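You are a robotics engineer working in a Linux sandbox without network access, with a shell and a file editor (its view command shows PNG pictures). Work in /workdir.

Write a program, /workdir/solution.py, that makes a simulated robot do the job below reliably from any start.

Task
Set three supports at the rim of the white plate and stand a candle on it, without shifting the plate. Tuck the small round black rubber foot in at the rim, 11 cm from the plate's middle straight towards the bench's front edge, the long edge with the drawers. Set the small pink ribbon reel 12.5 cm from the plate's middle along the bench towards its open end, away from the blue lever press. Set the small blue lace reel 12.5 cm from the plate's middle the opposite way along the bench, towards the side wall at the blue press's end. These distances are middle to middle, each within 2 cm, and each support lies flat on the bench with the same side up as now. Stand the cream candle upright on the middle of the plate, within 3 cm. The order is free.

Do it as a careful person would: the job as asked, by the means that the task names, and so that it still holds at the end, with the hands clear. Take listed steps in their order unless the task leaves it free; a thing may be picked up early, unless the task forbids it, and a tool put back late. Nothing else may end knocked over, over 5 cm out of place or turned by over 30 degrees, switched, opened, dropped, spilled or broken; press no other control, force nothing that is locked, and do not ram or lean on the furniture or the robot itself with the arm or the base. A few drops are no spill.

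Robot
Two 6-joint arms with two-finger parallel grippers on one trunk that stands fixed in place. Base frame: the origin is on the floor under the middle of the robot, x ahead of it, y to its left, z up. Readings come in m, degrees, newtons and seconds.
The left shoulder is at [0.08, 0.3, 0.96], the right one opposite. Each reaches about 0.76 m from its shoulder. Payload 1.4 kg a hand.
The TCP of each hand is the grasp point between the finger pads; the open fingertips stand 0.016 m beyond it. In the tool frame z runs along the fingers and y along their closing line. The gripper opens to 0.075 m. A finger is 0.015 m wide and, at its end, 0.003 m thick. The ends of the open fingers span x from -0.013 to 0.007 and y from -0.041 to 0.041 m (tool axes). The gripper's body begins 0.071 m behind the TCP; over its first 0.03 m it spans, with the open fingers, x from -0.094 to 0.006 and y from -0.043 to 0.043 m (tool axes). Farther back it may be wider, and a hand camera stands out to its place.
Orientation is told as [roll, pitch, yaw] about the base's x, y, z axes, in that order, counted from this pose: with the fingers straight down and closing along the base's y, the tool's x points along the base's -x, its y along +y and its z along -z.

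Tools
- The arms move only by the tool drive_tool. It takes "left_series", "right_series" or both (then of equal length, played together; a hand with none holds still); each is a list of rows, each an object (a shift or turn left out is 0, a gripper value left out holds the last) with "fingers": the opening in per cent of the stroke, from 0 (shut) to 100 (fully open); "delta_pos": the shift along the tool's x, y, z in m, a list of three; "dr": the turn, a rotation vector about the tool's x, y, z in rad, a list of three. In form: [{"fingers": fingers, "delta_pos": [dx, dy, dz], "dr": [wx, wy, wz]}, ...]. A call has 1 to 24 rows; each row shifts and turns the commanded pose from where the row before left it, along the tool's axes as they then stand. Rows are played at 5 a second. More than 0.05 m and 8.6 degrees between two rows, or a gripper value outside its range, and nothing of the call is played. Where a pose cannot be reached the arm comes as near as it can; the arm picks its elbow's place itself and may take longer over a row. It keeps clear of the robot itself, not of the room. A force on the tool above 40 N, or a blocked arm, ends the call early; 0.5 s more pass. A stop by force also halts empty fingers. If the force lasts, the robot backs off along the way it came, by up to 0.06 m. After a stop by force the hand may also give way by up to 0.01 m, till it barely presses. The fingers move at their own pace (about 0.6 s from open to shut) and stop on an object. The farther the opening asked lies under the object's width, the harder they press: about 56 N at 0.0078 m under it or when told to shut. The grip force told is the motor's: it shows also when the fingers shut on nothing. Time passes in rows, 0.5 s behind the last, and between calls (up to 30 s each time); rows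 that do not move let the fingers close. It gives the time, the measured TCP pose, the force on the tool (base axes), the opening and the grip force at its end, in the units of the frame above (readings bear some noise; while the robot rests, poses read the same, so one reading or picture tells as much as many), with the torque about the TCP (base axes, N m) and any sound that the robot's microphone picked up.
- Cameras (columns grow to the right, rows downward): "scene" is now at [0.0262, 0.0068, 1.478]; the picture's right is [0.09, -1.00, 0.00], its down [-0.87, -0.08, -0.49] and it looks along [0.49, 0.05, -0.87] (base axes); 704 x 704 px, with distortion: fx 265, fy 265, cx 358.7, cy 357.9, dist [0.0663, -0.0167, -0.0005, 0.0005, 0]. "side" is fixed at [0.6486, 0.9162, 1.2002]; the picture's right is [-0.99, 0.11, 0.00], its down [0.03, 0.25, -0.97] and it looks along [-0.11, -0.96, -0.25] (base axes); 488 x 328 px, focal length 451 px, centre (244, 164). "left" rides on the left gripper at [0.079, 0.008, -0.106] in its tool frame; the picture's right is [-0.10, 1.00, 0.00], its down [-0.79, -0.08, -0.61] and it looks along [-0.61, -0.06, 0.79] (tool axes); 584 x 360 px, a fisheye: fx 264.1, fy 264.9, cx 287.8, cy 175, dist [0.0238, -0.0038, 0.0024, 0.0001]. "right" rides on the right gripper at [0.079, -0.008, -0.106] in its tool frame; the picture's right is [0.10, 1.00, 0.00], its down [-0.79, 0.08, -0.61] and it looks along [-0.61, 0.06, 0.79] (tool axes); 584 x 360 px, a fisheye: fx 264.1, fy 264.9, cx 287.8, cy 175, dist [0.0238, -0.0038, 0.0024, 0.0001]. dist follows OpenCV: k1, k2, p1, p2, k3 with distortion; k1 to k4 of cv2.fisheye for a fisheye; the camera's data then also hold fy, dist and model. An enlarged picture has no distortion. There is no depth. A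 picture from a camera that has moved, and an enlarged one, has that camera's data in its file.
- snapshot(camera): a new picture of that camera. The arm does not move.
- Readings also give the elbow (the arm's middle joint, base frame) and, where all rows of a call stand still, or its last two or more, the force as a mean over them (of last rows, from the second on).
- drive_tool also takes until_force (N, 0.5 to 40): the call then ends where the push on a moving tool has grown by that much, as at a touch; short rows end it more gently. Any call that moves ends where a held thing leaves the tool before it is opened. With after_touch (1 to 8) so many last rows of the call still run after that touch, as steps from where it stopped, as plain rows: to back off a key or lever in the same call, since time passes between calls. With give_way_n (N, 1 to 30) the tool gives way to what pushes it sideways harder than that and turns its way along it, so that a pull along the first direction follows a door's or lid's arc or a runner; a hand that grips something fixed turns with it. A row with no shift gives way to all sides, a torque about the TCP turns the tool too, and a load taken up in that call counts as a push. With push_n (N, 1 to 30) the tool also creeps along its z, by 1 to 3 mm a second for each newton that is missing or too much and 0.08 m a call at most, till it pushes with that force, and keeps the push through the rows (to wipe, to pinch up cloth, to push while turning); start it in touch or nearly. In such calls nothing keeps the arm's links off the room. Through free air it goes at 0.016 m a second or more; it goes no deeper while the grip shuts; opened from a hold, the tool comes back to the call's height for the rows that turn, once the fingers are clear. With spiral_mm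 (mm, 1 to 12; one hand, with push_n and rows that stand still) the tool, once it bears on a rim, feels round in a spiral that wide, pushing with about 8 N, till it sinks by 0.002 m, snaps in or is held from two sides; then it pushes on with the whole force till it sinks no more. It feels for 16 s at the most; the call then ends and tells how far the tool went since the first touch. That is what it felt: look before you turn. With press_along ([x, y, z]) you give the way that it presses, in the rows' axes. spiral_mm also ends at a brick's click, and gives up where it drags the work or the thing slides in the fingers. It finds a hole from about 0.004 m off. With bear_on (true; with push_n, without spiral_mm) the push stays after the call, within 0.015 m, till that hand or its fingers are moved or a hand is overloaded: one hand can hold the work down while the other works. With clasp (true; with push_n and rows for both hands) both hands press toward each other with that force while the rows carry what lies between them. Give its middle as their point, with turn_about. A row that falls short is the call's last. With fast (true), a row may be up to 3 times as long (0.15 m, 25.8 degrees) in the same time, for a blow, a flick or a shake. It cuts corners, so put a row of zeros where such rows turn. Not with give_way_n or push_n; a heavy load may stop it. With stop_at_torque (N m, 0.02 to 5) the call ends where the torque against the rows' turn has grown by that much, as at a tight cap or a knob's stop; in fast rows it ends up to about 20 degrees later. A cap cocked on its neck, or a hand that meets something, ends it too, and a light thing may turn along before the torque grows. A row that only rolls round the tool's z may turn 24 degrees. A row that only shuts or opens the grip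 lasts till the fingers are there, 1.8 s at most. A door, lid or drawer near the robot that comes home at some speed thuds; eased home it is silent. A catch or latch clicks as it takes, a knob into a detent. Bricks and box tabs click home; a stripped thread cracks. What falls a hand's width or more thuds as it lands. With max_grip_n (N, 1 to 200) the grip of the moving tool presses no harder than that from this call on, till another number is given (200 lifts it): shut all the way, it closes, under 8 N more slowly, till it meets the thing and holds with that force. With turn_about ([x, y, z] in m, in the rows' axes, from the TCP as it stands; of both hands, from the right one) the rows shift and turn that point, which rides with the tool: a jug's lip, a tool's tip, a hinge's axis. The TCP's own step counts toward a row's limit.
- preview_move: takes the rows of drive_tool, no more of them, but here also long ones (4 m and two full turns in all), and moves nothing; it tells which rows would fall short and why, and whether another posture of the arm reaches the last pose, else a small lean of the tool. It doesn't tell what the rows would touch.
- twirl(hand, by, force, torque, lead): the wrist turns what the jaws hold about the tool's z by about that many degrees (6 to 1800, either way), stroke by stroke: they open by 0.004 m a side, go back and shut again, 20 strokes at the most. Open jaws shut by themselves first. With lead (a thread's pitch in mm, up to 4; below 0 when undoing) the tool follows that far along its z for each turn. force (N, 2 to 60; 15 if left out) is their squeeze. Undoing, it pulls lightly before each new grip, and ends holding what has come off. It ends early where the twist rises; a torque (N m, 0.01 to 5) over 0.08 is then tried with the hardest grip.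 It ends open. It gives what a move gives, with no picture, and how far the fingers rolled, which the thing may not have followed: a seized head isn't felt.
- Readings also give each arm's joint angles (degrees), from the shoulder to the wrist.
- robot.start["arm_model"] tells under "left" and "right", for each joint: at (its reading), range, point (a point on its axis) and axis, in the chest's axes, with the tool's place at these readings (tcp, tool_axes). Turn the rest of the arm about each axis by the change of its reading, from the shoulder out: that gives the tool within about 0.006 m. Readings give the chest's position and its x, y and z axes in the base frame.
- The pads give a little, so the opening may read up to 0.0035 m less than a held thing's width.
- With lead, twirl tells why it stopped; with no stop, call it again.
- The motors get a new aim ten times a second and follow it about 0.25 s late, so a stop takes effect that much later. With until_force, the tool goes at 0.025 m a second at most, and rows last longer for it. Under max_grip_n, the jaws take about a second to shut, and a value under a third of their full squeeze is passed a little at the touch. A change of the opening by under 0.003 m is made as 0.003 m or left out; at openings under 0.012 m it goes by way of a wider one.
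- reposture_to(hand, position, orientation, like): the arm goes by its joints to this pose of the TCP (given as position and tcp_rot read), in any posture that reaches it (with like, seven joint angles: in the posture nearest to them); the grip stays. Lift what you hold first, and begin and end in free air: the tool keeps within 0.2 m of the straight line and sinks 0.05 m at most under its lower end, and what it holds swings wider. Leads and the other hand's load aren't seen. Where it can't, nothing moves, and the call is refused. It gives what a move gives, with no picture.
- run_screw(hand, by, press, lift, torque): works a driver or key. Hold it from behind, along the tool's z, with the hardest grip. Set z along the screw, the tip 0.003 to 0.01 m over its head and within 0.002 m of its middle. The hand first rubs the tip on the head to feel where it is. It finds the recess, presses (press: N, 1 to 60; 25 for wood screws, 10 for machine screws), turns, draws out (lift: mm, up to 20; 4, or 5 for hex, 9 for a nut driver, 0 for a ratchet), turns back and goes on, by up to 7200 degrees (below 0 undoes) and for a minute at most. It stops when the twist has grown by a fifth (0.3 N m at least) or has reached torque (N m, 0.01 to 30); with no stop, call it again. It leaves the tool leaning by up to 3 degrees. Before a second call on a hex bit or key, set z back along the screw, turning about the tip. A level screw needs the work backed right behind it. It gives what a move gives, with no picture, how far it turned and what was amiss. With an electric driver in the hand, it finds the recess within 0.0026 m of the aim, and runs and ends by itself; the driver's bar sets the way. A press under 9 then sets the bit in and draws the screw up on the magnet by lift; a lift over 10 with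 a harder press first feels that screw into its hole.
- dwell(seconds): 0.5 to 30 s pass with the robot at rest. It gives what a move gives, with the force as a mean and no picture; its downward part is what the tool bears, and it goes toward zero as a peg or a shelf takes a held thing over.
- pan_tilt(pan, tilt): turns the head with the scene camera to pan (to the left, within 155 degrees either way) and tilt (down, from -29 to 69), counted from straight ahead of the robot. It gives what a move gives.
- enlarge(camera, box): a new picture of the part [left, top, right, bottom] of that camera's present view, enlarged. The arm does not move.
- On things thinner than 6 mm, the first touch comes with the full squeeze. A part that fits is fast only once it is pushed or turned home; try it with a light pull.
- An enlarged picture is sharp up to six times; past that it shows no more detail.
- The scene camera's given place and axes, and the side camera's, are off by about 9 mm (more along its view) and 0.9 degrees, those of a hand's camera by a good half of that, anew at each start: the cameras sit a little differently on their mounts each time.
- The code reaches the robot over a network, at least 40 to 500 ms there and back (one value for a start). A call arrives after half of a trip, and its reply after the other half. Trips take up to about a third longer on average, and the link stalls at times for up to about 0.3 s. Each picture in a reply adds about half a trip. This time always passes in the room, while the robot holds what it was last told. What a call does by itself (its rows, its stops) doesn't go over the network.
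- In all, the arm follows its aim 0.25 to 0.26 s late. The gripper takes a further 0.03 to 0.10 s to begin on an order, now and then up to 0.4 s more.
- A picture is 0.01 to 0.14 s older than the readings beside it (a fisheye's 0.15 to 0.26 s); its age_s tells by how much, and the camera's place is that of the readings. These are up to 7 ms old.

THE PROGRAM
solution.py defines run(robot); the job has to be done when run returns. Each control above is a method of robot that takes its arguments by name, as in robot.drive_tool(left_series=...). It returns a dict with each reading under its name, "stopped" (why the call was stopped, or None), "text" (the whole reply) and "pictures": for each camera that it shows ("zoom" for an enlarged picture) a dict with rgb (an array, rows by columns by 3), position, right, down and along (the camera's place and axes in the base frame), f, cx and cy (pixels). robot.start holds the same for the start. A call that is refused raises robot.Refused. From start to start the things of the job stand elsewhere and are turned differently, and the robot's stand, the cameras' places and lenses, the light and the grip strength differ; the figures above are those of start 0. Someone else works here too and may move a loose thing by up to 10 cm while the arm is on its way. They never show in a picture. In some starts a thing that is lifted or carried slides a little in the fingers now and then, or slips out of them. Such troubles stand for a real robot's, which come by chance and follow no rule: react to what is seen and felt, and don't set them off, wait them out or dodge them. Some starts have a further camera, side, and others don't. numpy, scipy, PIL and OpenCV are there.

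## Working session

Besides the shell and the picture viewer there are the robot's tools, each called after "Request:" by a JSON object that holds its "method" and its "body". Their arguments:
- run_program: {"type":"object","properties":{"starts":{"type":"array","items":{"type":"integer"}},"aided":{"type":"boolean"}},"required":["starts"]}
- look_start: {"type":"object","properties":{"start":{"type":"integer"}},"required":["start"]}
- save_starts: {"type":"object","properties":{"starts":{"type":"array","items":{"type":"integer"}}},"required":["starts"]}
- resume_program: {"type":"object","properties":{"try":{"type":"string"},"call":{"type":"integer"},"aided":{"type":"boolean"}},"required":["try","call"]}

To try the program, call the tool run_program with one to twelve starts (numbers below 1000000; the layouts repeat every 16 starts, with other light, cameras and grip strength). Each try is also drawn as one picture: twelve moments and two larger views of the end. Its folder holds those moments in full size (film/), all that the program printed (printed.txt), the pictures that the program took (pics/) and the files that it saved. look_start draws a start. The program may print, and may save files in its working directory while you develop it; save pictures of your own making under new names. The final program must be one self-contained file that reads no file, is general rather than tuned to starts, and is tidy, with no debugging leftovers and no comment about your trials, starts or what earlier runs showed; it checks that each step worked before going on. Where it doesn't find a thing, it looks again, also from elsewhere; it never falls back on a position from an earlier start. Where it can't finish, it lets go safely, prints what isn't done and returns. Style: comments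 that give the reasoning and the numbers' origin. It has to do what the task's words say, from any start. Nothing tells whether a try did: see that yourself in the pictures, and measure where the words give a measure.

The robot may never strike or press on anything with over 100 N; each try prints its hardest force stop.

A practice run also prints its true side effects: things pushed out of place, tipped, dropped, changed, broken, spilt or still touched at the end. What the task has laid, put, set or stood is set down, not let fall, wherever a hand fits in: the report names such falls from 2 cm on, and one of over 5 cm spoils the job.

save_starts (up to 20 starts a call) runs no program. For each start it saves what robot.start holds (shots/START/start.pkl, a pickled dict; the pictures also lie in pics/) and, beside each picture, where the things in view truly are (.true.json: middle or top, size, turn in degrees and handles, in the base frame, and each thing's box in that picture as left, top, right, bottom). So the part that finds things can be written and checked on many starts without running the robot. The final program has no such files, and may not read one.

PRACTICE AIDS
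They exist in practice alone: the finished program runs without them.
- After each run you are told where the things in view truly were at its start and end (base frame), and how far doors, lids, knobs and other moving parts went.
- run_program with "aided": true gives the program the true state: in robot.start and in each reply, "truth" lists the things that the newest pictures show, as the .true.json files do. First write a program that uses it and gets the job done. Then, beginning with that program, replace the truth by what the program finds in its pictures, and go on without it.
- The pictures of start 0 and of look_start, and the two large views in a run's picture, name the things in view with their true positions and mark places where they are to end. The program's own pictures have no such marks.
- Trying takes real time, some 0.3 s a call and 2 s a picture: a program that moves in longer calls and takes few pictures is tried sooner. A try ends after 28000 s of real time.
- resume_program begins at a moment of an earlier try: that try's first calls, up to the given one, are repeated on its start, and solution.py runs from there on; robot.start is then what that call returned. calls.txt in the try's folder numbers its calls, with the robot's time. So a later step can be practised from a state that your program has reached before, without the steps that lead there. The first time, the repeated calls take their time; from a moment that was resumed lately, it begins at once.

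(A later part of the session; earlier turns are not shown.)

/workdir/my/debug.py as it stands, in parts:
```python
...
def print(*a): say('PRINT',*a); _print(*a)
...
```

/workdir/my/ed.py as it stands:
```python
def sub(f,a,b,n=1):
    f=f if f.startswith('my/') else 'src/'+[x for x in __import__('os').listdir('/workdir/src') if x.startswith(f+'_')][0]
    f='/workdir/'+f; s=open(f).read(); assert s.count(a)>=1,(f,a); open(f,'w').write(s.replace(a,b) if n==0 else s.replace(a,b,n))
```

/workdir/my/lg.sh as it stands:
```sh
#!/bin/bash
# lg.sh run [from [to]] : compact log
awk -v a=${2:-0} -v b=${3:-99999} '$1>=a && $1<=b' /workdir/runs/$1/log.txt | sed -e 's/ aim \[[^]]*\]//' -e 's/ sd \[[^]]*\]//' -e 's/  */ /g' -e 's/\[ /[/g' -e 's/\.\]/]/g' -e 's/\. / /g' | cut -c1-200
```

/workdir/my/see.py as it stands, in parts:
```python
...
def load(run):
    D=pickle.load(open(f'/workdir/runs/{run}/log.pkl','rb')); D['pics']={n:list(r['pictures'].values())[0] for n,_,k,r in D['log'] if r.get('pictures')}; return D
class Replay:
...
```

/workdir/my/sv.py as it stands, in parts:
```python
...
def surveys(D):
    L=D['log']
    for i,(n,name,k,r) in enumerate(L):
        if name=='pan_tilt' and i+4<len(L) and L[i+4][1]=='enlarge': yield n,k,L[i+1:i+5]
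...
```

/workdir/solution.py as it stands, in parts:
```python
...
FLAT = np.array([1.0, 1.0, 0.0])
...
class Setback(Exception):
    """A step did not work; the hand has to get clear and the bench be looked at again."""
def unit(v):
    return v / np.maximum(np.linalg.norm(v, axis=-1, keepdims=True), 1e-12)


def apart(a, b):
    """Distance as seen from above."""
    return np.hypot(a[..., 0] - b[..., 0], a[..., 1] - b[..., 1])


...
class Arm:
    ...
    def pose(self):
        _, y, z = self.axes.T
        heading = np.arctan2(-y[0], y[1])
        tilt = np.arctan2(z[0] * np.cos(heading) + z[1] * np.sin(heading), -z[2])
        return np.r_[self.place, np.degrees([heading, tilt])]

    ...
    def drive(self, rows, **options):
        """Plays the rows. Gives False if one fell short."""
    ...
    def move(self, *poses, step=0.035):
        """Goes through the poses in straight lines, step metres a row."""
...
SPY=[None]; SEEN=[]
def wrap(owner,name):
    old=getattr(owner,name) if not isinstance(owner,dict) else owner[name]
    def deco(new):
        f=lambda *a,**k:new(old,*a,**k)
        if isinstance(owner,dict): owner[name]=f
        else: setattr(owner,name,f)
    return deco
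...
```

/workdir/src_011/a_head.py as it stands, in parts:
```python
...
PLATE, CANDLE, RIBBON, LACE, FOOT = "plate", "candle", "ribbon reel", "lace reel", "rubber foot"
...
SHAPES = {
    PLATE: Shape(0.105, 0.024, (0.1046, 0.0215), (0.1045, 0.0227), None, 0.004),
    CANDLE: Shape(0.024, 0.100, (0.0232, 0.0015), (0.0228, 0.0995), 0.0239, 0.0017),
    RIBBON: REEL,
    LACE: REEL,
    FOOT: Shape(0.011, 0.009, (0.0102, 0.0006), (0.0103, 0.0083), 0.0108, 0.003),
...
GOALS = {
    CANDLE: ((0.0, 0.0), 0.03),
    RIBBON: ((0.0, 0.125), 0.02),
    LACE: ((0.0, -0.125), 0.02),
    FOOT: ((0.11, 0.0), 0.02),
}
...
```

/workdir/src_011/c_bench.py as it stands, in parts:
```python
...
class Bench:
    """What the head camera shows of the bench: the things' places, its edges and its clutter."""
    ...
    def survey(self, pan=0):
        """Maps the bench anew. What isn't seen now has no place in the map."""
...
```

```bash
cd /workdir && my/lg.sh 013_start19 222 263 | grep -vE 'nudge 6|pm' | cut -c1-150; cat > my/t13.py <<'E'
import sys; sys.path.insert(0,'/workdir/my')
from sv import *
import see,glob,os
from multiprocessing import Pool
def one(a):
    run,shape=a; see.SHAPES[PLATE]=see.SHAPES[PLATE]._replace(low=shape[0],high=shape[1])
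    D=load(run); T={}
    for n,fn,k,r in D['log']:
        for t in r.get('truth',[]):
            if 'centre' in t: T[t['name']]=np.array(t['centre'])
    n,k,log=list(surveys(D))[-1]; b=Bench(Replay(log)); b.map_clutter=lambda:0; b.survey()
    return [((b.at[n]-b.at[PLATE])-(T[n]-T[PLATE]))[:2]*1000 for n in GOALS]
runs=[r for r in sorted(os.listdir('runs')) if r[:3] in('012','013') and os.path.exists(f'runs/{r}/log.pkl')]
for shape in eval(sys.argv[1]):
    with Pool(4) as p: E=np.array(p.map(one,[(r,shape) for r in runs]))
    print(shape,E.mean(0).ravel(),E.std(0).ravel())
E
python3 my/t13.py "[((.1046,.0215),(.1045,.0227)),((.1042,.020),(.1041,.0212))]" 2>&1 | grep -v Warn
```

```text
 225.4 ROUTE hold [8 -0 15.6] end [-12.5 -0.3 0 ] [14 47] h 0.020 len 0.44/0.44 7
 227.3 #218 mv r [579 -272 896] [-42 47] err [-1.9 -2.5 -7.1] [-0.6 1.1 -0.7] F [7.7, 3.2, -1.0] w 19.8 st 0.0
 228.2 #219 mv r [579 -272 896] [-42 47] err [-0.5 -0.6 -1.8] [-0.4 0.3 -0.1] F [2.7, 1.6, -1.3] w 19.8 st 0.0
 230.0 #221 mv r [572 -199 896] [-31 47] err [0.2 -1.5 0.7] [0.2 -0.2 0.1] F [-0.5, 0.2, -1.1] w 19.8 st 0.0
 231.7 #223 mv r [566 -127 896] [-20 47] err [0.2 2 8.6] [0.4 -1 -0.1] F [-5.2, -3.5, -0.2] w 19.8 st 0.0
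 232.5 #224 mv r [566 -127 896] [-20 47] err [1 4.1 2.7] [0.4 -0.6 0.6] F [-5.5, -4.5, 0.3] w 19.8 st 0.0
 233.3 #225 mv r [566 -127 896] [-20 47] err [-0.6 0.8 -1.3] [-0 0.4 0.3] F [-4.0, -4.6, -1.9] w 19.8 st 0.0
 235.0 #227 mv r [559 -55 896] [-9 47] err [-0.9 -6.3 -2.3] [-0.5 0 -1 ] F [-4.3, -5.2, -0.9] w 19.8 st 0.0
 235.8 #228 mv r [559 -55 896] [-9 47] err [-0.4 -0.6 -1.1] [0.1 0 0 ] F [-4.2, -4.1, -0.6] w 19.8 st 0.0
 237.5 #230 mv r [553 17 896] [3 47] err [3 2.2 3.4] [0 -0.2 0.1] F [-4.9, -3.6, 1.5] w 19.8 st 0.0
 238.4 #231 mv r [553 17 896] [3 47] err [2 1 -0.9] [-0 -0 0.2] F [1.7, 1.5, -0.5] w 19.8 st 0.0
 240.1 #233 mv r [547 89 896] [14 47] err [-1.1 -1.9 3 ] [0.1 -0.3 0 ] F [-1.9, -1.6, -0.2] w 19.8 st 0.0
 240.1 DOWN cost 13.4 open 0.038 hold [8 -0 15.6]
 241.4 #235 mv r [559 89 884] [14 47] err [-3.9 4 -0.9] [-0.1 -0 0.5] F [-7.4, -7.7, -0.3] w 19.8 st 0.2
 242.2 #236 mv r [559 89 884] [14 47] err [1 -0.8 0.4] [-0 0 -0.1] F [-5.0, -5.1, 0.1] w 19.8 st 0.2
 243.2 #237 mv nudge -2 dz -1.4 off [1.3 0.5 7 ] Fz -0.8 w 19.8
 244.0 #238 mv nudge -2 dz -2.5 off [1.3 -0.1 4.5] Fz 2.5 w 19.8
 244.9 #239 mv nudge -2 dz -0.5 off [0.7 0.5 4 ] Fz -1.4 w 19.8
 245.6 #240 mv nudge -2 dz 0.4 off [0.8 0.6 4.4] Fz 3.7 w 19.5
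 246.4 #241 mv nudge -2 dz -0.4 off [0.4 0.8 4 ] Fz 4.1 w 19.5
 247.2 #242 mv nudge -2 dz -0.1 off [0.4 0.7 3.9] Fz 4.1 w 19.5
 248.0 #243 mv nudge -2 dz 0.2 off [0.5 0.5 4.1] Fz 3.6 w 19.5
 248.8 #244 mv nudge -2 dz -0.1 off [0.6 0.5 4 ] Fz 4.7 w 19.8
 249.5 #245 mv nudge 5 dz 0.4 off [-0.1 -0.2 0.4] Fz 2.6 w 19.8
 255.4 #250 mv r [502 75 936] [14 47] err [0.5 2.6 -7.3] [-0.4 0.9 0.4] F [4.9, 5.9, 0.6] w 37.7 st 0.0
 260.6 #251 mv r [270 -580 1040] [-50 20] err [-1.6 -2 4.3] [-0.4 -0.5 -0.5] F [-2.3, 5.7, -5.8] w 37.7 st 0.0
 261.6 #256 SURVEY [688 94] ang 1.5 cand [4 1] e[0.3 -0.6] ribb [0 9] e[-2 0.6] lace [2 -5] e[5.7 0.4] rubb [-16 3] e[0.8 -1.2]
 261.6 PLAN rubber foot 7.6 left ('pick 0.6', array([-6., 41]), 0.049) ('end 6.9', np.float64(2.0)) 0.4s
((0.1046, 0.0215), (0.1045, 0.0227)) [ 0.9 -0.4  1.8  0.5  2.2 -0.4  1.8 -0.3] [0.4 0.3 2.1 0.4 1.9 0.5 0.7 1.1]
((0.1042, 0.02), (0.1041, 0.0212)) [ 0.1 -0.3  0.5 -0.2  0.9  0.4  1.2 -0.2] [0.4 0.3 2.1 0.3 1.8 0.4 0.7 1. ]
```

```bash
cd /workdir && PYTHONPATH=my python3 - <<'E'
from ed import sub
sub('a','(0.1046, 0.0215), (0.1045, 0.0227)','(0.1043, 0.0197), (0.1042, 0.0208)')
sub('e','[0.004, 0.007, 0.010, 0.0125]','[0.004, 0.007, 0.0095, 0.012]')
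E
cat > my/drop.py <<'E'

# ---- test: let the candle go at some distance from the plate's middle, on the move
DROP=dict(done=False,stop=STOP)
@wrap(Arm,'settle')
def _(old,s,pose,within,step=.035):
    if not DROP['done'] and step==.015 and .04<s.width<.052:
        h=int(abs(SPY[0].start['right_position'][1])*1e4+abs(SPY[0].start['left_position'][0])*1e4)
        R=RS[h%len(RS)]; P=s.bench.at[PLATE]
        if apart(pose,P)<R<apart(s.place,P):
            w=np.linspace(s.pose,pose,200); k=np.argmin(abs(apart(w,P)-R)); s.move(w[k],step=.015); DROP['done']=True
            d=unit((pose[:3]-s.place)*FLAT)*.008
            s.drive([{'fingers':100,'delta_pos':(d@s.aim*.3).tolist()}]); print('drop at',R); s.robot.dwell(seconds=3)
            raise Setback('dropped')
    return old(s,pose,within,step)
@wrap(Bench,'survey')
def _(old,s,*a):
    old(s,*a)
    if DROP['done'] and DROP['stop']: raise RuntimeError('stop')
E
my/mk.sh dev; (echo; echo "STOP=True; RS=[.122,.11,.098,.085,.072]"; cat my/drop.py) >> solution.py; cat my/mk.sh
```

```text
1242 solution.py
#!/bin/bash
cd /workdir; cat src/[a-f]_*.py > solution.py
[ "$1" = dev ] && cat my/debug.py >> solution.py
python3 -m py_compile solution.py && wc -l solution.py
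```

Request:
{"method": "run_program", "body": {"starts": [0,1,2,4,5,8,10,11], "aided": true}}

```text
start 0: the program ran to its end; ended at 105 s after 83 calls; force stops 0; side effects: candle was let fall 4 cm into its place; picture: runs/014_start0/film.png
truly, at the start (base frame, m): rubber foot middle [0.575, -0.382, 0.864], turned 122.0 degrees; bench front edge top [0.505, -0.282, 0.86], turned -90.0 degrees; ribbon reel middle [0.468, 0.344, 0.87], turned 111.0 degrees; bench top top [0.905, -0.282, 0.86], turned -90.0 degrees; lace reel middle [0.479, -0.097, 0.87], turned 155.0 degrees; candle middle [0.564, 0.415, 0.91], turned 48.0 degrees; plate middle [0.651, 0.044, 0.872], turned -90.0 degrees; battery tester test button middle [0.488, -0.519, 0.877], slid to -0.0 (shut 0.0, open 0.002); battery tester middle [0.503, -0.499, 0.902], turned -90.0 degrees; battery tester contact arm middle [0.518, -0.464, 0.956], turned to 95.0 degrees (shut 0.0, open 95.0); laundry soap bar middle [0.46, -0.359, 0.877], turned -90.0 degrees; left bench drawer middle [0.572, 0.224, 0.721], slid to 0.0 (shut 0.0, open 0.328); checked tea towel middle [0.522, -0.802, 0.861], its own corners [[0.399, -0.676, 0.861], [0.395, -0.915, 0.861], [0.636, -0.922, 0.861], [0.641, -0.683, 0.861]], 100% lying open; rolled socks middle [0.686, -0.57, 0.883]; middle bench drawer middle [0.572, -0.282, 0.722], slid to 0.0 (shut 0.0, open 0.328); rechargeable battery middle [0.708, -0.44, 0.871], turned -174.0 degrees
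truly, at the end (base frame, m): rubber foot middle [0.575, -0.382, 0.864], turned 122.0 degrees; bench front edge top [0.505, -0.282, 0.86], turned -90.0 degrees; ribbon reel middle [0.468, 0.344, 0.87], turned 111.0 degrees; bench top top [0.905, -0.282, 0.86], turned -90.0 degrees; lace reel middle [0.479, -0.097, 0.87], turned 155.0 degrees; candle middle [0.622, 0.171, 0.91], turned 25.0 degrees; plate middle [0.651, 0.044, 0.872], turned -90.0 degrees; battery tester test button middle [0.488, -0.519, 0.877], slid to -0.0 (shut 0.0, open 0.002); battery tester contact arm middle [0.518, -0.464, 0.956], turned to 95.0 degrees (shut 0.0, open 95.0); battery tester middle [0.503, -0.499, 0.902], turned -90.0 degrees; laundry soap bar middle [0.46, -0.359, 0.877], turned -90.0 degrees; checked tea towel middle [0.522, -0.802, 0.861], its own corners [[0.399, -0.676, 0.861], [0.395, -0.915, 0.861], [0.636, -0.922, 0.861], [0.641, -0.683, 0.861]], 100% lying open; curtain rings drawer middle [0.07, -0.984, 1.019], slid to 0.0 (shut 0.0, open 0.117); thimbles drawer middle [0.07, -0.984, 1.103], slid to 0.0 (shut 0.0, open 0.117); grey thread drawer middle [0.07, -0.984, 1.187], slid to 0.0 (shut 0.0, open 0.117)
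truly, parts that move: battery tester test button slides from 0 (shut) to 2 (open) mm: -0 at the start, -0 to -0 on the way, -0 at the end; battery tester contact arm turns from 0 (shut) to 95 (open) degrees: 95 at the start, 95 to 95 on the way, 95 at the end; left bench drawer slides from 0 (shut) to 328 (open) mm: 0 at the start, 0 to 0 on the way, 0 at the end; middle bench drawer slides from 0 (shut) to 328 (open) mm: 0 at the start, 0 to 0 on the way, 0 at the end; right bench drawer slides from 0 (shut) to 328 (open) mm: 0 at the start, 0 to 0 on the way, 0 at the end; thimbles drawer slides from 0 (shut) to 117 (open) mm: 0 at the start, 0 to 0 on the way, 0 at the end; grey thread drawer slides from 0 (shut) to 117 (open) mm: 0 at the start, 0 to 0 on the way, 0 at the end; kitchen scale tare button slides from 0 (shut) to 2 (open) mm: -0 at the start, -0 to -0 on the way, -0 at the end
drop at 0.122
Setback: dropped.
Traceback (most recent call last):
  File "solution.py", line 1123, in run
    self.bench.survey(aside)
    ~~~~~~~~~~~~~~~~~^^^^^^^
  File "solution.py", line 1166, in <lambda>
    f=lambda *a,**k:new(old,*a,**k)
                    ~~~^^^^^^^^^^^^
  File "solution.py", line 1262, in _
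    if DROP['done'] and DROP['stop']: raise RuntimeError('stop')
                                      ^^^^^^^^^^^^^^^^^^^^^^^^^^
RuntimeError: stop

start 1: the program ran to its end; ended at 117 s after 81 calls; force stops 0; side effects: candle tipped; picture: runs/014_start1/film.png
truly, at the start (base frame, m): rubber foot middle [0.547, -0.262, 0.864], turned 175.0 degrees; bench front edge top [0.455, -0.332, 0.86], turned -90.0 degrees; ribbon reel middle [0.515, 0.384, 0.87], turned 44.0 degrees; bench top top [0.855, -0.332, 0.86], turned -90.0 degrees; lace reel middle [0.514, -0.215, 0.87], turned 44.0 degrees; candle middle [0.539, 0.259, 0.91], turned 32.0 degrees; plate middle [0.618, -0.012, 0.872], turned -90.0 degrees; laundry soap bar middle [0.41, -0.391, 0.877], turned -90.0 degrees; middle bench drawer middle [0.522, -0.332, 0.722], slid to 0.0 (shut 0.0, open 0.328); battery tester contact arm middle [0.468, -0.496, 0.956], turned to 95.0 degrees (shut 0.0, open 95.0); left bench drawer middle [0.522, 0.174, 0.721], slid to 0.0 (shut 0.0, open 0.328); battery tester middle [0.453, -0.531, 0.902], turned -90.0 degrees; battery tester test button middle [0.438, -0.551, 0.877], slid to -0.0 (shut 0.0, open 0.002); rechargeable battery middle [0.663, -0.406, 0.871], turned 17.0 degrees; rechargeable battery middle [0.676, -0.448, 0.871], turned -76.0 degrees; rechargeable battery middle [0.702, -0.396, 0.871], turned 62.0 degrees
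truly, at the end (base frame, m): rubber foot middle [0.547, -0.262, 0.864], turned 175.0 degrees; bench front edge top [0.455, -0.332, 0.86], turned -90.0 degrees; ribbon reel middle [0.515, 0.384, 0.87], turned 44.0 degrees; bench top top [0.855, -0.332, 0.86], turned -90.0 degrees; lace reel middle [0.514, -0.215, 0.87], turned 44.0 degrees; candle middle [0.608, -0.004, 0.889], turned 4.0 degrees; plate middle [0.618, -0.012, 0.872], turned -90.0 degrees; battery tester contact arm middle [0.468, -0.496, 0.956], turned to 95.0 degrees (shut 0.0, open 95.0); battery tester test button middle [0.438, -0.551, 0.877], slid to -0.0 (shut 0.0, open 0.002); battery tester middle [0.453, -0.531, 0.902], turned -90.0 degrees; laundry soap bar middle [0.41, -0.391, 0.877], turned -90.0 degrees; checked tea towel middle [0.472, -0.852, 0.861], its own corners [[0.349, -0.726, 0.861], [0.345, -0.965, 0.861], [0.586, -0.972, 0.861], [0.591, -0.733, 0.861]], 100% lying open; rolled socks middle [0.636, -0.62, 0.883]; rechargeable battery middle [0.658, -0.49, 0.871], turned -174.0 degrees
truly, parts that move: middle bench drawer slides from 0 (shut) to 328 (open) mm: 0 at the start, 0 to 0 on the way, 0 at the end; battery tester contact arm turns from 0 (shut) to 95 (open) degrees: 95 at the start, 95 to 95 on the way, 95 at the end; left bench drawer slides from 0 (shut) to 328 (open) mm: 0 at the start, 0 to 0 on the way, 0 at the end; battery tester test button slides from 0 (shut) to 2 (open) mm: -0 at the start, -0 to -0 on the way, -0 at the end; clothes peg jaw turns from 0 (shut) to 17 (open) degrees: -0 at the start, -0 to -0 on the way, -0 at the end; kitchen scale tare button slides from 0 (shut) to 2 (open) mm: -0 at the start, -0 to -0 on the way, -0 at the end;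 clothes peg jaw turns from 0 (shut) to 17 (open) degrees: -0 at the start, -0 to -0 on the way, -0 at the end; clothes peg jaw turns from 0 (shut) to 17 (open) degrees: -0 at the start, -0 to -0 on the way, -0 at the end
drop at 0.098
Setback: dropped.
Traceback (most recent call last):
  File "solution.py", line 1123, in run
    self.bench.survey(aside)
    ~~~~~~~~~~~~~~~~~^^^^^^^
  File "solution.py", line 1166, in <lambda>
    f=lambda *a,**k:new(old,*a,**k)
                    ~~~^^^^^^^^^^^^
  File "solution.py", line 1262, in _
    if DROP['done'] and DROP['stop']: raise RuntimeError('stop')
                                      ^^^^^^^^^^^^^^^^^^^^^^^^^^
RuntimeError: stop

start 2: the program ran to its end; ended at 132 s after 89 calls; force stops 0; side effects: candle tipped; candle was dropped, not set down; candle was let fall 6 cm into its place; picture: runs/014_start2/film.png
truly, at the start (base frame, m): rubber foot middle [0.547, -0.365, 0.864], turned 90.0 degrees; bench front edge top [0.505, -0.332, 0.86], turned -90.0 degrees; ribbon reel middle [0.442, 0.273, 0.87], turned 168.0 degrees; bench top top [0.905, -0.332, 0.86], turned -90.0 degrees; lace reel middle [0.407, -0.152, 0.87], turned 50.0 degrees; candle middle [0.493, 0.368, 0.91], turned -170.0 degrees; plate middle [0.665, -0.051, 0.872], turned -90.0 degrees; battery tester test button middle [0.488, -0.555, 0.877], slid to -0.0 (shut 0.0, open 0.002); battery tester middle [0.503, -0.535, 0.902], turned -90.0 degrees; laundry soap bar middle [0.46, -0.395, 0.877], turned -90.0 degrees; battery tester contact arm middle [0.518, -0.5, 0.956], turned to 95.0 degrees (shut 0.0, open 95.0); left bench drawer middle [0.572, 0.174, 0.721], slid to 0.0 (shut 0.0, open 0.328); middle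 bench drawer middle [0.572, -0.332, 0.722], slid to 0.0 (shut 0.0, open 0.328); rolled socks middle [0.686, -0.62, 0.883]; checked tea towel middle [0.522, -0.852, 0.861], its own corners [[0.399, -0.726, 0.861], [0.395, -0.965, 0.861], [0.636, -0.972, 0.861], [0.641, -0.733, 0.861]], 100% lying open; rechargeable battery middle [0.708, -0.49, 0.871], turned -174.0 degrees
truly, at the end (base frame, m): rubber foot middle [0.547, -0.365, 0.864], turned 90.0 degrees; bench front edge top [0.505, -0.332, 0.86], turned -90.0 degrees; ribbon reel middle [0.442, 0.273, 0.87], turned 168.0 degrees; bench top top [0.905, -0.332, 0.86], turned -90.0 degrees; lace reel middle [0.407, -0.152, 0.87], turned 50.0 degrees; candle middle [0.595, 0.128, 0.884], turned -153.0 degrees; plate middle [0.665, -0.051, 0.872], turned -90.0 degrees; battery tester contact arm middle [0.518, -0.5, 0.956], turned to 95.0 degrees (shut 0.0, open 95.0); battery tester test button middle [0.488, -0.555, 0.877], slid to -0.0 (shut 0.0, open 0.002); battery tester middle [0.503, -0.535, 0.902], turned -90.0 degrees; laundry soap bar middle [0.46, -0.395, 0.877], turned -90.0 degrees; checked tea towel middle [0.522, -0.852, 0.861], its own corners [[0.399, -0.726, 0.861], [0.395, -0.965, 0.861], [0.636, -0.972, 0.861], [0.641, -0.733, 0.861]], 100% lying open; rolled socks middle [0.686, -0.62, 0.883]
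truly, parts that move: battery tester test button slides from 0 (shut) to 2 (open) mm: -0 at the start, -0 to -0 on the way, -0 at the end; battery tester contact arm turns from 0 (shut) to 95 (open) degrees: 95 at the start, 95 to 95 on the way, 95 at the end; left bench drawer slides from 0 (shut) to 328 (open) mm: 0 at the start, 0 to 0 on the way, 0 at the end; middle bench drawer slides from 0 (shut) to 328 (open) mm: 0 at the start, 0 to 0 on the way, 0 at the end; kitchen scale tare button slides from 0 (shut) to 2 (open) mm: -0 at the start, -0 to -0 on the way, -0 at the end; wind-up lantern power switch slides from 0 (shut) to 12 (open) mm: -0 at the start, -0 to -0 on the way, -0 at the end
drop at 0.122
Setback: dropped.
Traceback (most recent call last):
  File "solution.py", line 1123, in run
    self.bench.survey(aside)
    ~~~~~~~~~~~~~~~~~^^^^^^^
  File "solution.py", line 1166, in <lambda>
    f=lambda *a,**k:new(old,*a,**k)
                    ~~~^^^^^^^^^^^^
  File "solution.py", line 1262, in _
    if DROP['done'] and DROP['stop']: raise RuntimeError('stop')
                                      ^^^^^^^^^^^^^^^^^^^^^^^^^^
RuntimeError: stop

start 4: the program ran to its end; ended at 100 s after 80 calls; force stops 0; side effects: candle tipped; picture: runs/014_start4/film.png
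truly, at the start (base frame, m): rubber foot middle [0.481, -0.308, 0.864], turned 112.0 degrees; bench front edge top [0.405, -0.282, 0.86], turned -90.0 degrees; ribbon reel middle [0.524, 0.35, 0.87], turned 141.0 degrees; bench top top [0.805, -0.282, 0.86], turned -90.0 degrees; lace reel middle [0.337, -0.239, 0.87], turned -97.0 degrees; candle middle [0.512, 0.277, 0.91], turned -40.0 degrees; plate middle [0.549, -0.087, 0.872], turned -90.0 degrees; battery tester test button middle [0.388, -0.543, 0.877], slid to -0.0 (shut 0.0, open 0.002); battery tester middle [0.403, -0.523, 0.902], turned -90.0 degrees; battery tester contact arm middle [0.418, -0.488, 0.956], turned to 95.0 degrees (shut 0.0, open 95.0); laundry soap bar middle [0.357, -0.391, 0.877], turned -90.0 degrees; left bench drawer middle [0.472, 0.224, 0.721], slid to 0.0 (shut 0.0, open 0.328); rolled socks middle [0.586, -0.57, 0.883]; checked tea towel middle [0.422, -0.802, 0.861], its own corners [[0.299, -0.676, 0.861], [0.295, -0.915, 0.861], [0.536, -0.922, 0.861], [0.541, -0.683, 0.861]], 100% lying open; rechargeable battery middle [0.608, -0.44, 0.871], turned -174.0 degrees; right bench drawer middle [0.472, -0.789, 0.721], slid to 0.0 (shut 0.0, open 0.328)
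truly, at the end (base frame, m): rubber foot middle [0.481, -0.308, 0.864], turned 112.0 degrees; bench front edge top [0.405, -0.282, 0.86], turned -90.0 degrees; ribbon reel middle [0.524, 0.35, 0.87], turned 141.0 degrees; bench top top [0.805, -0.282, 0.86], turned -90.0 degrees; lace reel middle [0.337, -0.239, 0.87], turned -97.0 degrees; candle middle [0.537, 0.087, 0.884], turned -174.0 degrees; plate middle [0.549, -0.087, 0.872], turned -90.0 degrees; battery tester contact arm middle [0.418, -0.488, 0.956], turned to 95.0 degrees (shut 0.0, open 95.0); battery tester test button middle [0.388, -0.543, 0.877], slid to -0.0 (shut 0.0, open 0.002); battery tester middle [0.403, -0.523, 0.902], turned -90.0 degrees; laundry soap bar middle [0.357, -0.391, 0.877], turned -90.0 degrees; checked tea towel middle [0.422, -0.802, 0.861], its own corners [[0.299, -0.676, 0.861], [0.295, -0.915, 0.861], [0.536, -0.922, 0.861], [0.541, -0.683, 0.861]], 100% lying open; rolled socks middle [0.586, -0.57, 0.883]; rechargeable battery middle [0.608, -0.44, 0.871], turned -174.0 degrees; stud tray middle [0.62, -0.74, 0.866], turned -90.0 degrees; right bench drawer middle [0.472, -0.789, 0.721], slid to 0.0 (shut 0.0, open 0.328)
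truly, parts that move: battery tester test button slides from 0 (shut) to 2 (open) mm: -0 at the start, -0 to -0 on the way, -0 at the end; battery tester contact arm turns from 0 (shut) to 95 (open) degrees: 95 at the start, 95 to 95 on the way, 95 at the end; left bench drawer slides from 0 (shut) to 328 (open) mm: 0 at the start, 0 to 0 on the way, 0 at the end; right bench drawer slides from 0 (shut) to 328 (open) mm: 0 at the start, 0 to 0 on the way, 0 at the end; middle bench drawer slides from 0 (shut) to 328 (open) mm: 0 at the start, 0 to 0 on the way, 0 at the end; kitchen scale tare button slides from 0 (shut) to 2 (open) mm: -0 at the start, -0 to -0 on the way, -0 at the end; clothes peg jaw turns from 0 (shut) to 17 (open) degrees: -0 at the start, -0 to -0 on the way, -0 at the end; wind-up lantern power switch slides from 0 (shut) to 12 (open) mm: -0 at the start, -0 to -0 on the way, -0 at the end
drop at 0.11
Setback: dropped.
Traceback (most recent call last):
  File "solution.py", line 1123, in run
    self.bench.survey(aside)
    ~~~~~~~~~~~~~~~~~^^^^^^^
  File "solution.py", line 1166, in <lambda>
    f=lambda *a,**k:new(old,*a,**k)
                    ~~~^^^^^^^^^^^^
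  File "solution.py", line 1262, in _
    if DROP['done'] and DROP['stop']: raise RuntimeError('stop')
                                      ^^^^^^^^^^^^^^^^^^^^^^^^^^
RuntimeError: stop

start 5: the program ran to its end; ended at 124 s after 84 calls; force stops 0; side effects: candle tipped; candle was dropped, not set down; candle was let fall 5 cm into its place; picture: runs/014_start5/film.png
truly, at the start (base frame, m): rubber foot middle [0.496, -0.344, 0.864], turned 171.0 degrees; bench front edge top [0.405, -0.382, 0.86], turned -90.0 degrees; ribbon reel middle [0.423, 0.363, 0.87], turned 116.0 degrees; bench top top [0.805, -0.382, 0.86], turned -90.0 degrees; lace reel middle [0.442, -0.255, 0.87], turned 144.0 degrees; candle middle [0.448, 0.219, 0.91], turned -68.0 degrees; plate middle [0.548, -0.012, 0.872], turned -90.0 degrees; laundry soap bar middle [0.36, -0.43, 0.877], turned -90.0 degrees; battery tester contact arm middle [0.418, -0.535, 0.956], turned to 95.0 degrees (shut 0.0, open 95.0); battery tester middle [0.403, -0.57, 0.902], turned -90.0 degrees; middle bench drawer middle [0.472, -0.382, 0.722], slid to 0.0 (shut 0.0, open 0.328); left bench drawer middle [0.472, 0.124, 0.721], slid to 0.0 (shut 0.0, open 0.328); rechargeable battery middle [0.613, -0.456, 0.871], turned 17.0 degrees; rechargeable battery middle [0.608, -0.54, 0.871], turned -174.0 degrees; rechargeable battery middle [0.626, -0.498, 0.871], turned -76.0 degrees; battery tray middle [0.64, -0.5, 0.87], turned -90.0 degrees
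truly, at the end (base frame, m): rubber foot middle [0.496, -0.344, 0.864], turned 171.0 degrees; bench front edge top [0.405, -0.382, 0.86], turned -90.0 degrees; ribbon reel middle [0.423, 0.363, 0.87], turned 116.0 degrees; bench top top [0.805, -0.382, 0.86], turned -90.0 degrees; lace reel middle [0.442, -0.255, 0.87], turned 144.0 degrees; candle middle [0.461, 0.154, 0.884], turned -145.0 degrees; plate middle [0.548, -0.012, 0.872], turned -90.0 degrees; battery tester contact arm middle [0.418, -0.535, 0.956], turned to 95.0 degrees (shut 0.0, open 95.0); battery tester test button middle [0.388, -0.59, 0.877], slid to -0.0 (shut 0.0, open 0.002); battery tester middle [0.403, -0.57, 0.902], turned -90.0 degrees; laundry soap bar middle [0.36, -0.43, 0.877], turned -90.0 degrees; rolled socks middle [0.586, -0.67, 0.883]; rechargeable battery middle [0.608, -0.54, 0.871], turned -174.0 degrees; rechargeable battery middle [0.613, -0.456, 0.871], turned 17.0 degrees; rechargeable battery middle [0.626, -0.498, 0.871], turned -76.0 degrees; checked tea towel middle [0.422, -0.902, 0.861], its own corners [[0.299, -0.776, 0.861], [0.295, -1.015, 0.861], [0.536, -1.022, 0.861], [0.541, -0.783, 0.861]], 100% lying open
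truly, parts that move: battery tester contact arm turns from 0 (shut) to 95 (open) degrees: 95 at the start, 95 to 95 on the way, 95 at the end; middle bench drawer slides from 0 (shut) to 328 (open) mm: 0 at the start, 0 to 0 on the way, 0 at the end; left bench drawer slides from 0 (shut) to 328 (open) mm: 0 at the start, 0 to 0 on the way, 0 at the end; battery tester test button slides from 0 (shut) to 2 (open) mm: -0 at the start, -0 to -0 on the way, -0 at the end
drop at 0.122
Setback: dropped.
Traceback (most recent call last):
  File "solution.py", line 1123, in run
    self.bench.survey(aside)
    ~~~~~~~~~~~~~~~~~^^^^^^^
  File "solution.py", line 1166, in <lambda>
    f=lambda *a,**k:new(old,*a,**k)
                    ~~~^^^^^^^^^^^^
  File "solution.py", line 1262, in _
    if DROP['done'] and DROP['stop']: raise RuntimeError('stop')
                                      ^^^^^^^^^^^^^^^^^^^^^^^^^^
RuntimeError: stop

start 8: the program ran to its end; ended at 131 s after 91 calls; force stops 0; side effects: candle tipped; candle was dropped, not set down; candle was let fall 5 cm into its place; picture: runs/014_start8/film.png
truly, at the start (base frame, m): rubber foot middle [0.585, -0.31, 0.864], turned 158.0 degrees; bench front edge top [0.505, -0.332, 0.86], turned -90.0 degrees; ribbon reel middle [0.576, 0.267, 0.87], turned 92.0 degrees; bench top top [0.905, -0.332, 0.86], turned -90.0 degrees; lace reel middle [0.439, -0.334, 0.87], turned -166.0 degrees; candle middle [0.566, 0.345, 0.91], turned -59.0 degrees; plate middle [0.664, -0.04, 0.872], turned -90.0 degrees; laundry soap bar middle [0.46, -0.432, 0.877], turned -90.0 degrees; middle bench drawer middle [0.572, -0.332, 0.722], slid to 0.0 (shut 0.0, open 0.328); battery tester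 contact arm middle [0.518, -0.537, 0.956], turned to 95.0 degrees (shut 0.0, open 95.0); left bench drawer middle [0.572, 0.174, 0.721], slid to 0.0 (shut 0.0, open 0.328); battery tester middle [0.503, -0.572, 0.902], turned -90.0 degrees; battery tester test button middle [0.488, -0.592, 0.877], slid to -0.0 (shut 0.0, open 0.002); rechargeable battery middle [0.713, -0.406, 0.871], turned 17.0 degrees; rechargeable battery middle [0.726, -0.448, 0.871], turned -76.0 degrees; rechargeable battery middle [0.708, -0.49, 0.871], turned -174.0 degrees
truly, at the end (base frame, m): rubber foot middle [0.585, -0.31, 0.864], turned 158.0 degrees; bench front edge top [0.505, -0.332, 0.86], turned -90.0 degrees; ribbon reel middle [0.576, 0.267, 0.87], turned 92.0 degrees; bench top top [0.905, -0.332, 0.86], turned -90.0 degrees; lace reel middle [0.439, -0.334, 0.87], turned -166.0 degrees; candle middle [0.655, -0.038, 0.889], turned 174.0 degrees; plate middle [0.664, -0.04, 0.872], turned -90.0 degrees; battery tester contact arm middle [0.518, -0.537, 0.956], turned to 95.0 degrees (shut 0.0, open 95.0); battery tester test button middle [0.488, -0.592, 0.877], slid to -0.0 (shut 0.0, open 0.002); battery tester middle [0.503, -0.572, 0.902], turned -90.0 degrees; laundry soap bar middle [0.46, -0.432, 0.877], turned -90.0 degrees; checked tea towel middle [0.522, -0.852, 0.861], its own corners [[0.399, -0.726, 0.861], [0.395, -0.965, 0.861], [0.636, -0.972, 0.861], [0.641, -0.733, 0.861]], 100% lying open; rolled socks middle [0.686, -0.62, 0.883]
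truly, parts that move: middle bench drawer slides from 0 (shut) to 328 (open) mm: 0 at the start, 0 to 0 on the way, 0 at the end; battery tester contact arm turns from 0 (shut) to 95 (open) degrees: 95 at the start, 95 to 95 on the way, 95 at the end; left bench drawer slides from 0 (shut) to 328 (open) mm: 0 at the start, 0 to 0 on the way, 0 at the end; battery tester test button slides from 0 (shut) to 2 (open) mm: -0 at the start, -0 to -0 on the way, -0 at the end; kitchen scale tare button slides from 0 (shut) to 2 (open) mm: -0 at the start, -0 to -0 on the way, -0 at the end; clothes peg jaw turns from 0 (shut) to 17 (open) degrees: -0 at the start, -0 to -0 on the way, -0 at the end; wind-up lantern power switch slides from 0 (shut) to 12 (open) mm: -0 at the start, -0 to -0 on the way, -0 at the end
drop at 0.085
Setback: dropped.
Traceback (most recent call last):
  File "solution.py", line 1123, in run
    self.bench.survey(aside)
    ~~~~~~~~~~~~~~~~~^^^^^^^
  File "solution.py", line 1166, in <lambda>
    f=lambda *a,**k:new(old,*a,**k)
                    ~~~^^^^^^^^^^^^
  File "solution.py", line 1262, in _
    if DROP['done'] and DROP['stop']: raise RuntimeError('stop')
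                                      ^^^^^^^^^^^^^^^^^^^^^^^^^^
RuntimeError: stop

start 10: the program ran to its end; ended at 100 s after 85 calls; force stops 0; side effects: candle tipped; picture: runs/014_start10/film.png
truly, at the start (base frame, m): rubber foot middle [0.549, -0.303, 0.864], turned -29.0 degrees; bench front edge top [0.505, -0.332, 0.86], turned -90.0 degrees; ribbon reel middle [0.481, 0.309, 0.87], turned -122.0 degrees; bench top top [0.905, -0.332, 0.86], turned -90.0 degrees; lace reel middle [0.606, -0.205, 0.87], turned 31.0 degrees; candle middle [0.62, 0.386, 0.91], turned 131.0 degrees; plate middle [0.648, 0.075, 0.872], turned -90.0 degrees; battery tester test button middle [0.488, -0.511, 0.877], slid to -0.0 (shut 0.0, open 0.002); battery tester middle [0.503, -0.491, 0.902], turned -90.0 degrees; battery tester contact arm middle [0.518, -0.456, 0.956], turned to 95.0 degrees (shut 0.0, open 95.0); laundry soap bar middle [0.46, -0.351, 0.877], turned -90.0 degrees; left bench drawer middle [0.572, 0.174, 0.721], slid to 0.0 (shut 0.0, open 0.328); middle bench drawer middle [0.572, -0.332, 0.722], slid to 0.0 (shut 0.0, open 0.328); rolled socks middle [0.686, -0.62, 0.883]; rechargeable battery middle [0.708, -0.49, 0.871], turned -174.0 degrees; rechargeable battery middle [0.713, -0.406, 0.871], turned 17.0 degrees
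truly, at the end (base frame, m): rubber foot middle [0.549, -0.303, 0.864], turned -29.0 degrees; bench front edge top [0.505, -0.332, 0.86], turned -90.0 degrees; ribbon reel middle [0.481, 0.309, 0.87], turned -122.0 degrees; bench top top [0.905, -0.332, 0.86], turned -90.0 degrees; lace reel middle [0.606, -0.205, 0.87], turned 31.0 degrees; candle middle [0.661, 0.261, 0.884], turned -167.0 degrees; plate middle [0.648, 0.075, 0.872], turned -90.0 degrees; battery tester test button middle [0.488, -0.511, 0.877], slid to -0.0 (shut 0.0, open 0.002); battery tester contact arm middle [0.518, -0.456, 0.956], turned to 95.0 degrees (shut 0.0, open 95.0); battery tester middle [0.503, -0.491, 0.902], turned -90.0 degrees; laundry soap bar middle [0.46, -0.351, 0.877], turned -90.0 degrees; checked tea towel middle [0.522, -0.852, 0.861], its own corners [[0.399, -0.726, 0.861], [0.395, -0.965, 0.861], [0.636, -0.972, 0.861], [0.641, -0.733, 0.861]], 100% lying open
truly, parts that move: battery tester test button slides from 0 (shut) to 2 (open) mm: -0 at the start, -0 to -0 on the way, -0 at the end; battery tester contact arm turns from 0 (shut) to 95 (open) degrees: 95 at the start, 95 to 95 on the way, 95 at the end; left bench drawer slides from 0 (shut) to 328 (open) mm: 0 at the start, 0 to 0 on the way, 0 at the end; middle bench drawer slides from 0 (shut) to 328 (open) mm: 0 at the start, 0 to 0 on the way, 0 at the end; kitchen scale tare button slides from 0 (shut) to 2 (open) mm: -0 at the start, -0 to -0 on the way, -0 at the end; clothes peg jaw turns from 0 (shut) to 17 (open) degrees: -0 at the start, -0 to -0 on the way, -0 at the end
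drop at 0.122
Setback: dropped.
Traceback (most recent call last):
  File "solution.py", line 1123, in run
    self.bench.survey(aside)
    ~~~~~~~~~~~~~~~~~^^^^^^^
  File "solution.py", line 1166, in <lambda>
    f=lambda *a,**k:new(old,*a,**k)
                    ~~~^^^^^^^^^^^^
  File "solution.py", line 1262, in _
    if DROP['done'] and DROP['stop']: raise RuntimeError('stop')
                                      ^^^^^^^^^^^^^^^^^^^^^^^^^^
RuntimeError: stop

start 11: the program ran to its end; ended at 90 s after 82 calls; force stops 0; side effects: candle tipped; candle was dropped, not set down; candle was let fall 8 cm into its place; picture: runs/014_start11/film.png
truly, at the start (base frame, m): rubber foot middle [0.491, -0.292, 0.864], turned -21.0 degrees; bench front edge top [0.405, -0.332, 0.86], turned -90.0 degrees; ribbon reel middle [0.401, 0.237, 0.87], turned -124.0 degrees; bench top top [0.805, -0.332, 0.86], turned -90.0 degrees; lace reel middle [0.528, -0.141, 0.87], turned 109.0 degrees; candle middle [0.448, 0.394, 0.91], turned -171.0 degrees; plate middle [0.575, 0.036, 0.872], turned -90.0 degrees; laundry soap bar middle [0.36, -0.36, 0.877], turned -90.0 degrees; battery tester middle [0.403, -0.5, 0.902], turned -90.0 degrees; battery tester contact arm middle [0.418, -0.465, 0.956], turned to 95.0 degrees (shut 0.0, open 95.0); left bench drawer middle [0.472, 0.174, 0.721], slid to 0.0 (shut 0.0, open 0.328); middle bench drawer middle [0.472, -0.332, 0.722], slid to 0.0 (shut 0.0, open 0.328); rechargeable battery middle [0.608, -0.49, 0.871], turned -174.0 degrees; rechargeable battery middle [0.613, -0.406, 0.871], turned 17.0 degrees; rechargeable battery middle [0.626, -0.448, 0.871], turned -76.0 degrees; rolled socks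 middle [0.586, -0.62, 0.883]
truly, at the end (base frame, m): rubber foot middle [0.491, -0.292, 0.864], turned -21.0 degrees; bench front edge top [0.405, -0.332, 0.86], turned -90.0 degrees; ribbon reel middle [0.401, 0.237, 0.87], turned -124.0 degrees; bench top top [0.805, -0.332, 0.86], turned -90.0 degrees; lace reel middle [0.528, -0.141, 0.87], turned 109.0 degrees; candle middle [0.539, 0.218, 0.884], turned -168.0 degrees; plate middle [0.575, 0.036, 0.872], turned -90.0 degrees; battery tester contact arm middle [0.418, -0.465, 0.956], turned to 95.0 degrees (shut 0.0, open 95.0); battery tester test button middle [0.388, -0.52, 0.877], slid to -0.0 (shut 0.0, open 0.002); battery tester middle [0.403, -0.5, 0.902], turned -90.0 degrees; laundry soap bar middle [0.36, -0.36, 0.877], turned -90.0 degrees; rolled socks middle [0.586, -0.62, 0.883]; checked tea towel middle [0.422, -0.852, 0.861], its own corners [[0.299, -0.726, 0.861], [0.295, -0.965, 0.861], [0.536, -0.972, 0.861], [0.541, -0.733, 0.861]], 100% lying open; rechargeable battery middle [0.608, -0.49, 0.871], turned -174.0 degrees; rechargeable battery middle [0.626, -0.448, 0.871], turned -76.0 degrees; rechargeable battery middle [0.642, -0.492, 0.871], turned 135.0 degrees
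truly, parts that move: battery tester contact arm turns from 0 (shut) to 95 (open) degrees: 95 at the start, 95 to 95 on the way, 95 at the end; left bench drawer slides from 0 (shut) to 328 (open) mm: 0 at the start, 0 to 0 on the way, 0 at the end; middle bench drawer slides from 0 (shut) to 328 (open) mm: 0 at the start, 0 to 0 on the way, 0 at the end; battery tester test button slides from 0 (shut) to 2 (open) mm: -0 at the start, -0 to -0 on the way, -0 at the end; kitchen scale tare button slides from 0 (shut) to 2 (open) mm: -0 at the start, -0 to -0 on the way, -0 at the end
drop at 0.11
Setback: dropped.
Traceback (most recent call last):
  File "solution.py", line 1123, in run
    self.bench.survey(aside)
    ~~~~~~~~~~~~~~~~~^^^^^^^
  File "solution.py", line 1166, in <lambda>
    f=lambda *a,**k:new(old,*a,**k)
                    ~~~^^^^^^^^^^^^
  File "solution.py", line 1262, in _
    if DROP['done'] and DROP['stop']: raise RuntimeError('stop')
                                      ^^^^^^^^^^^^^^^^^^^^^^^^^^
RuntimeError: stop
```

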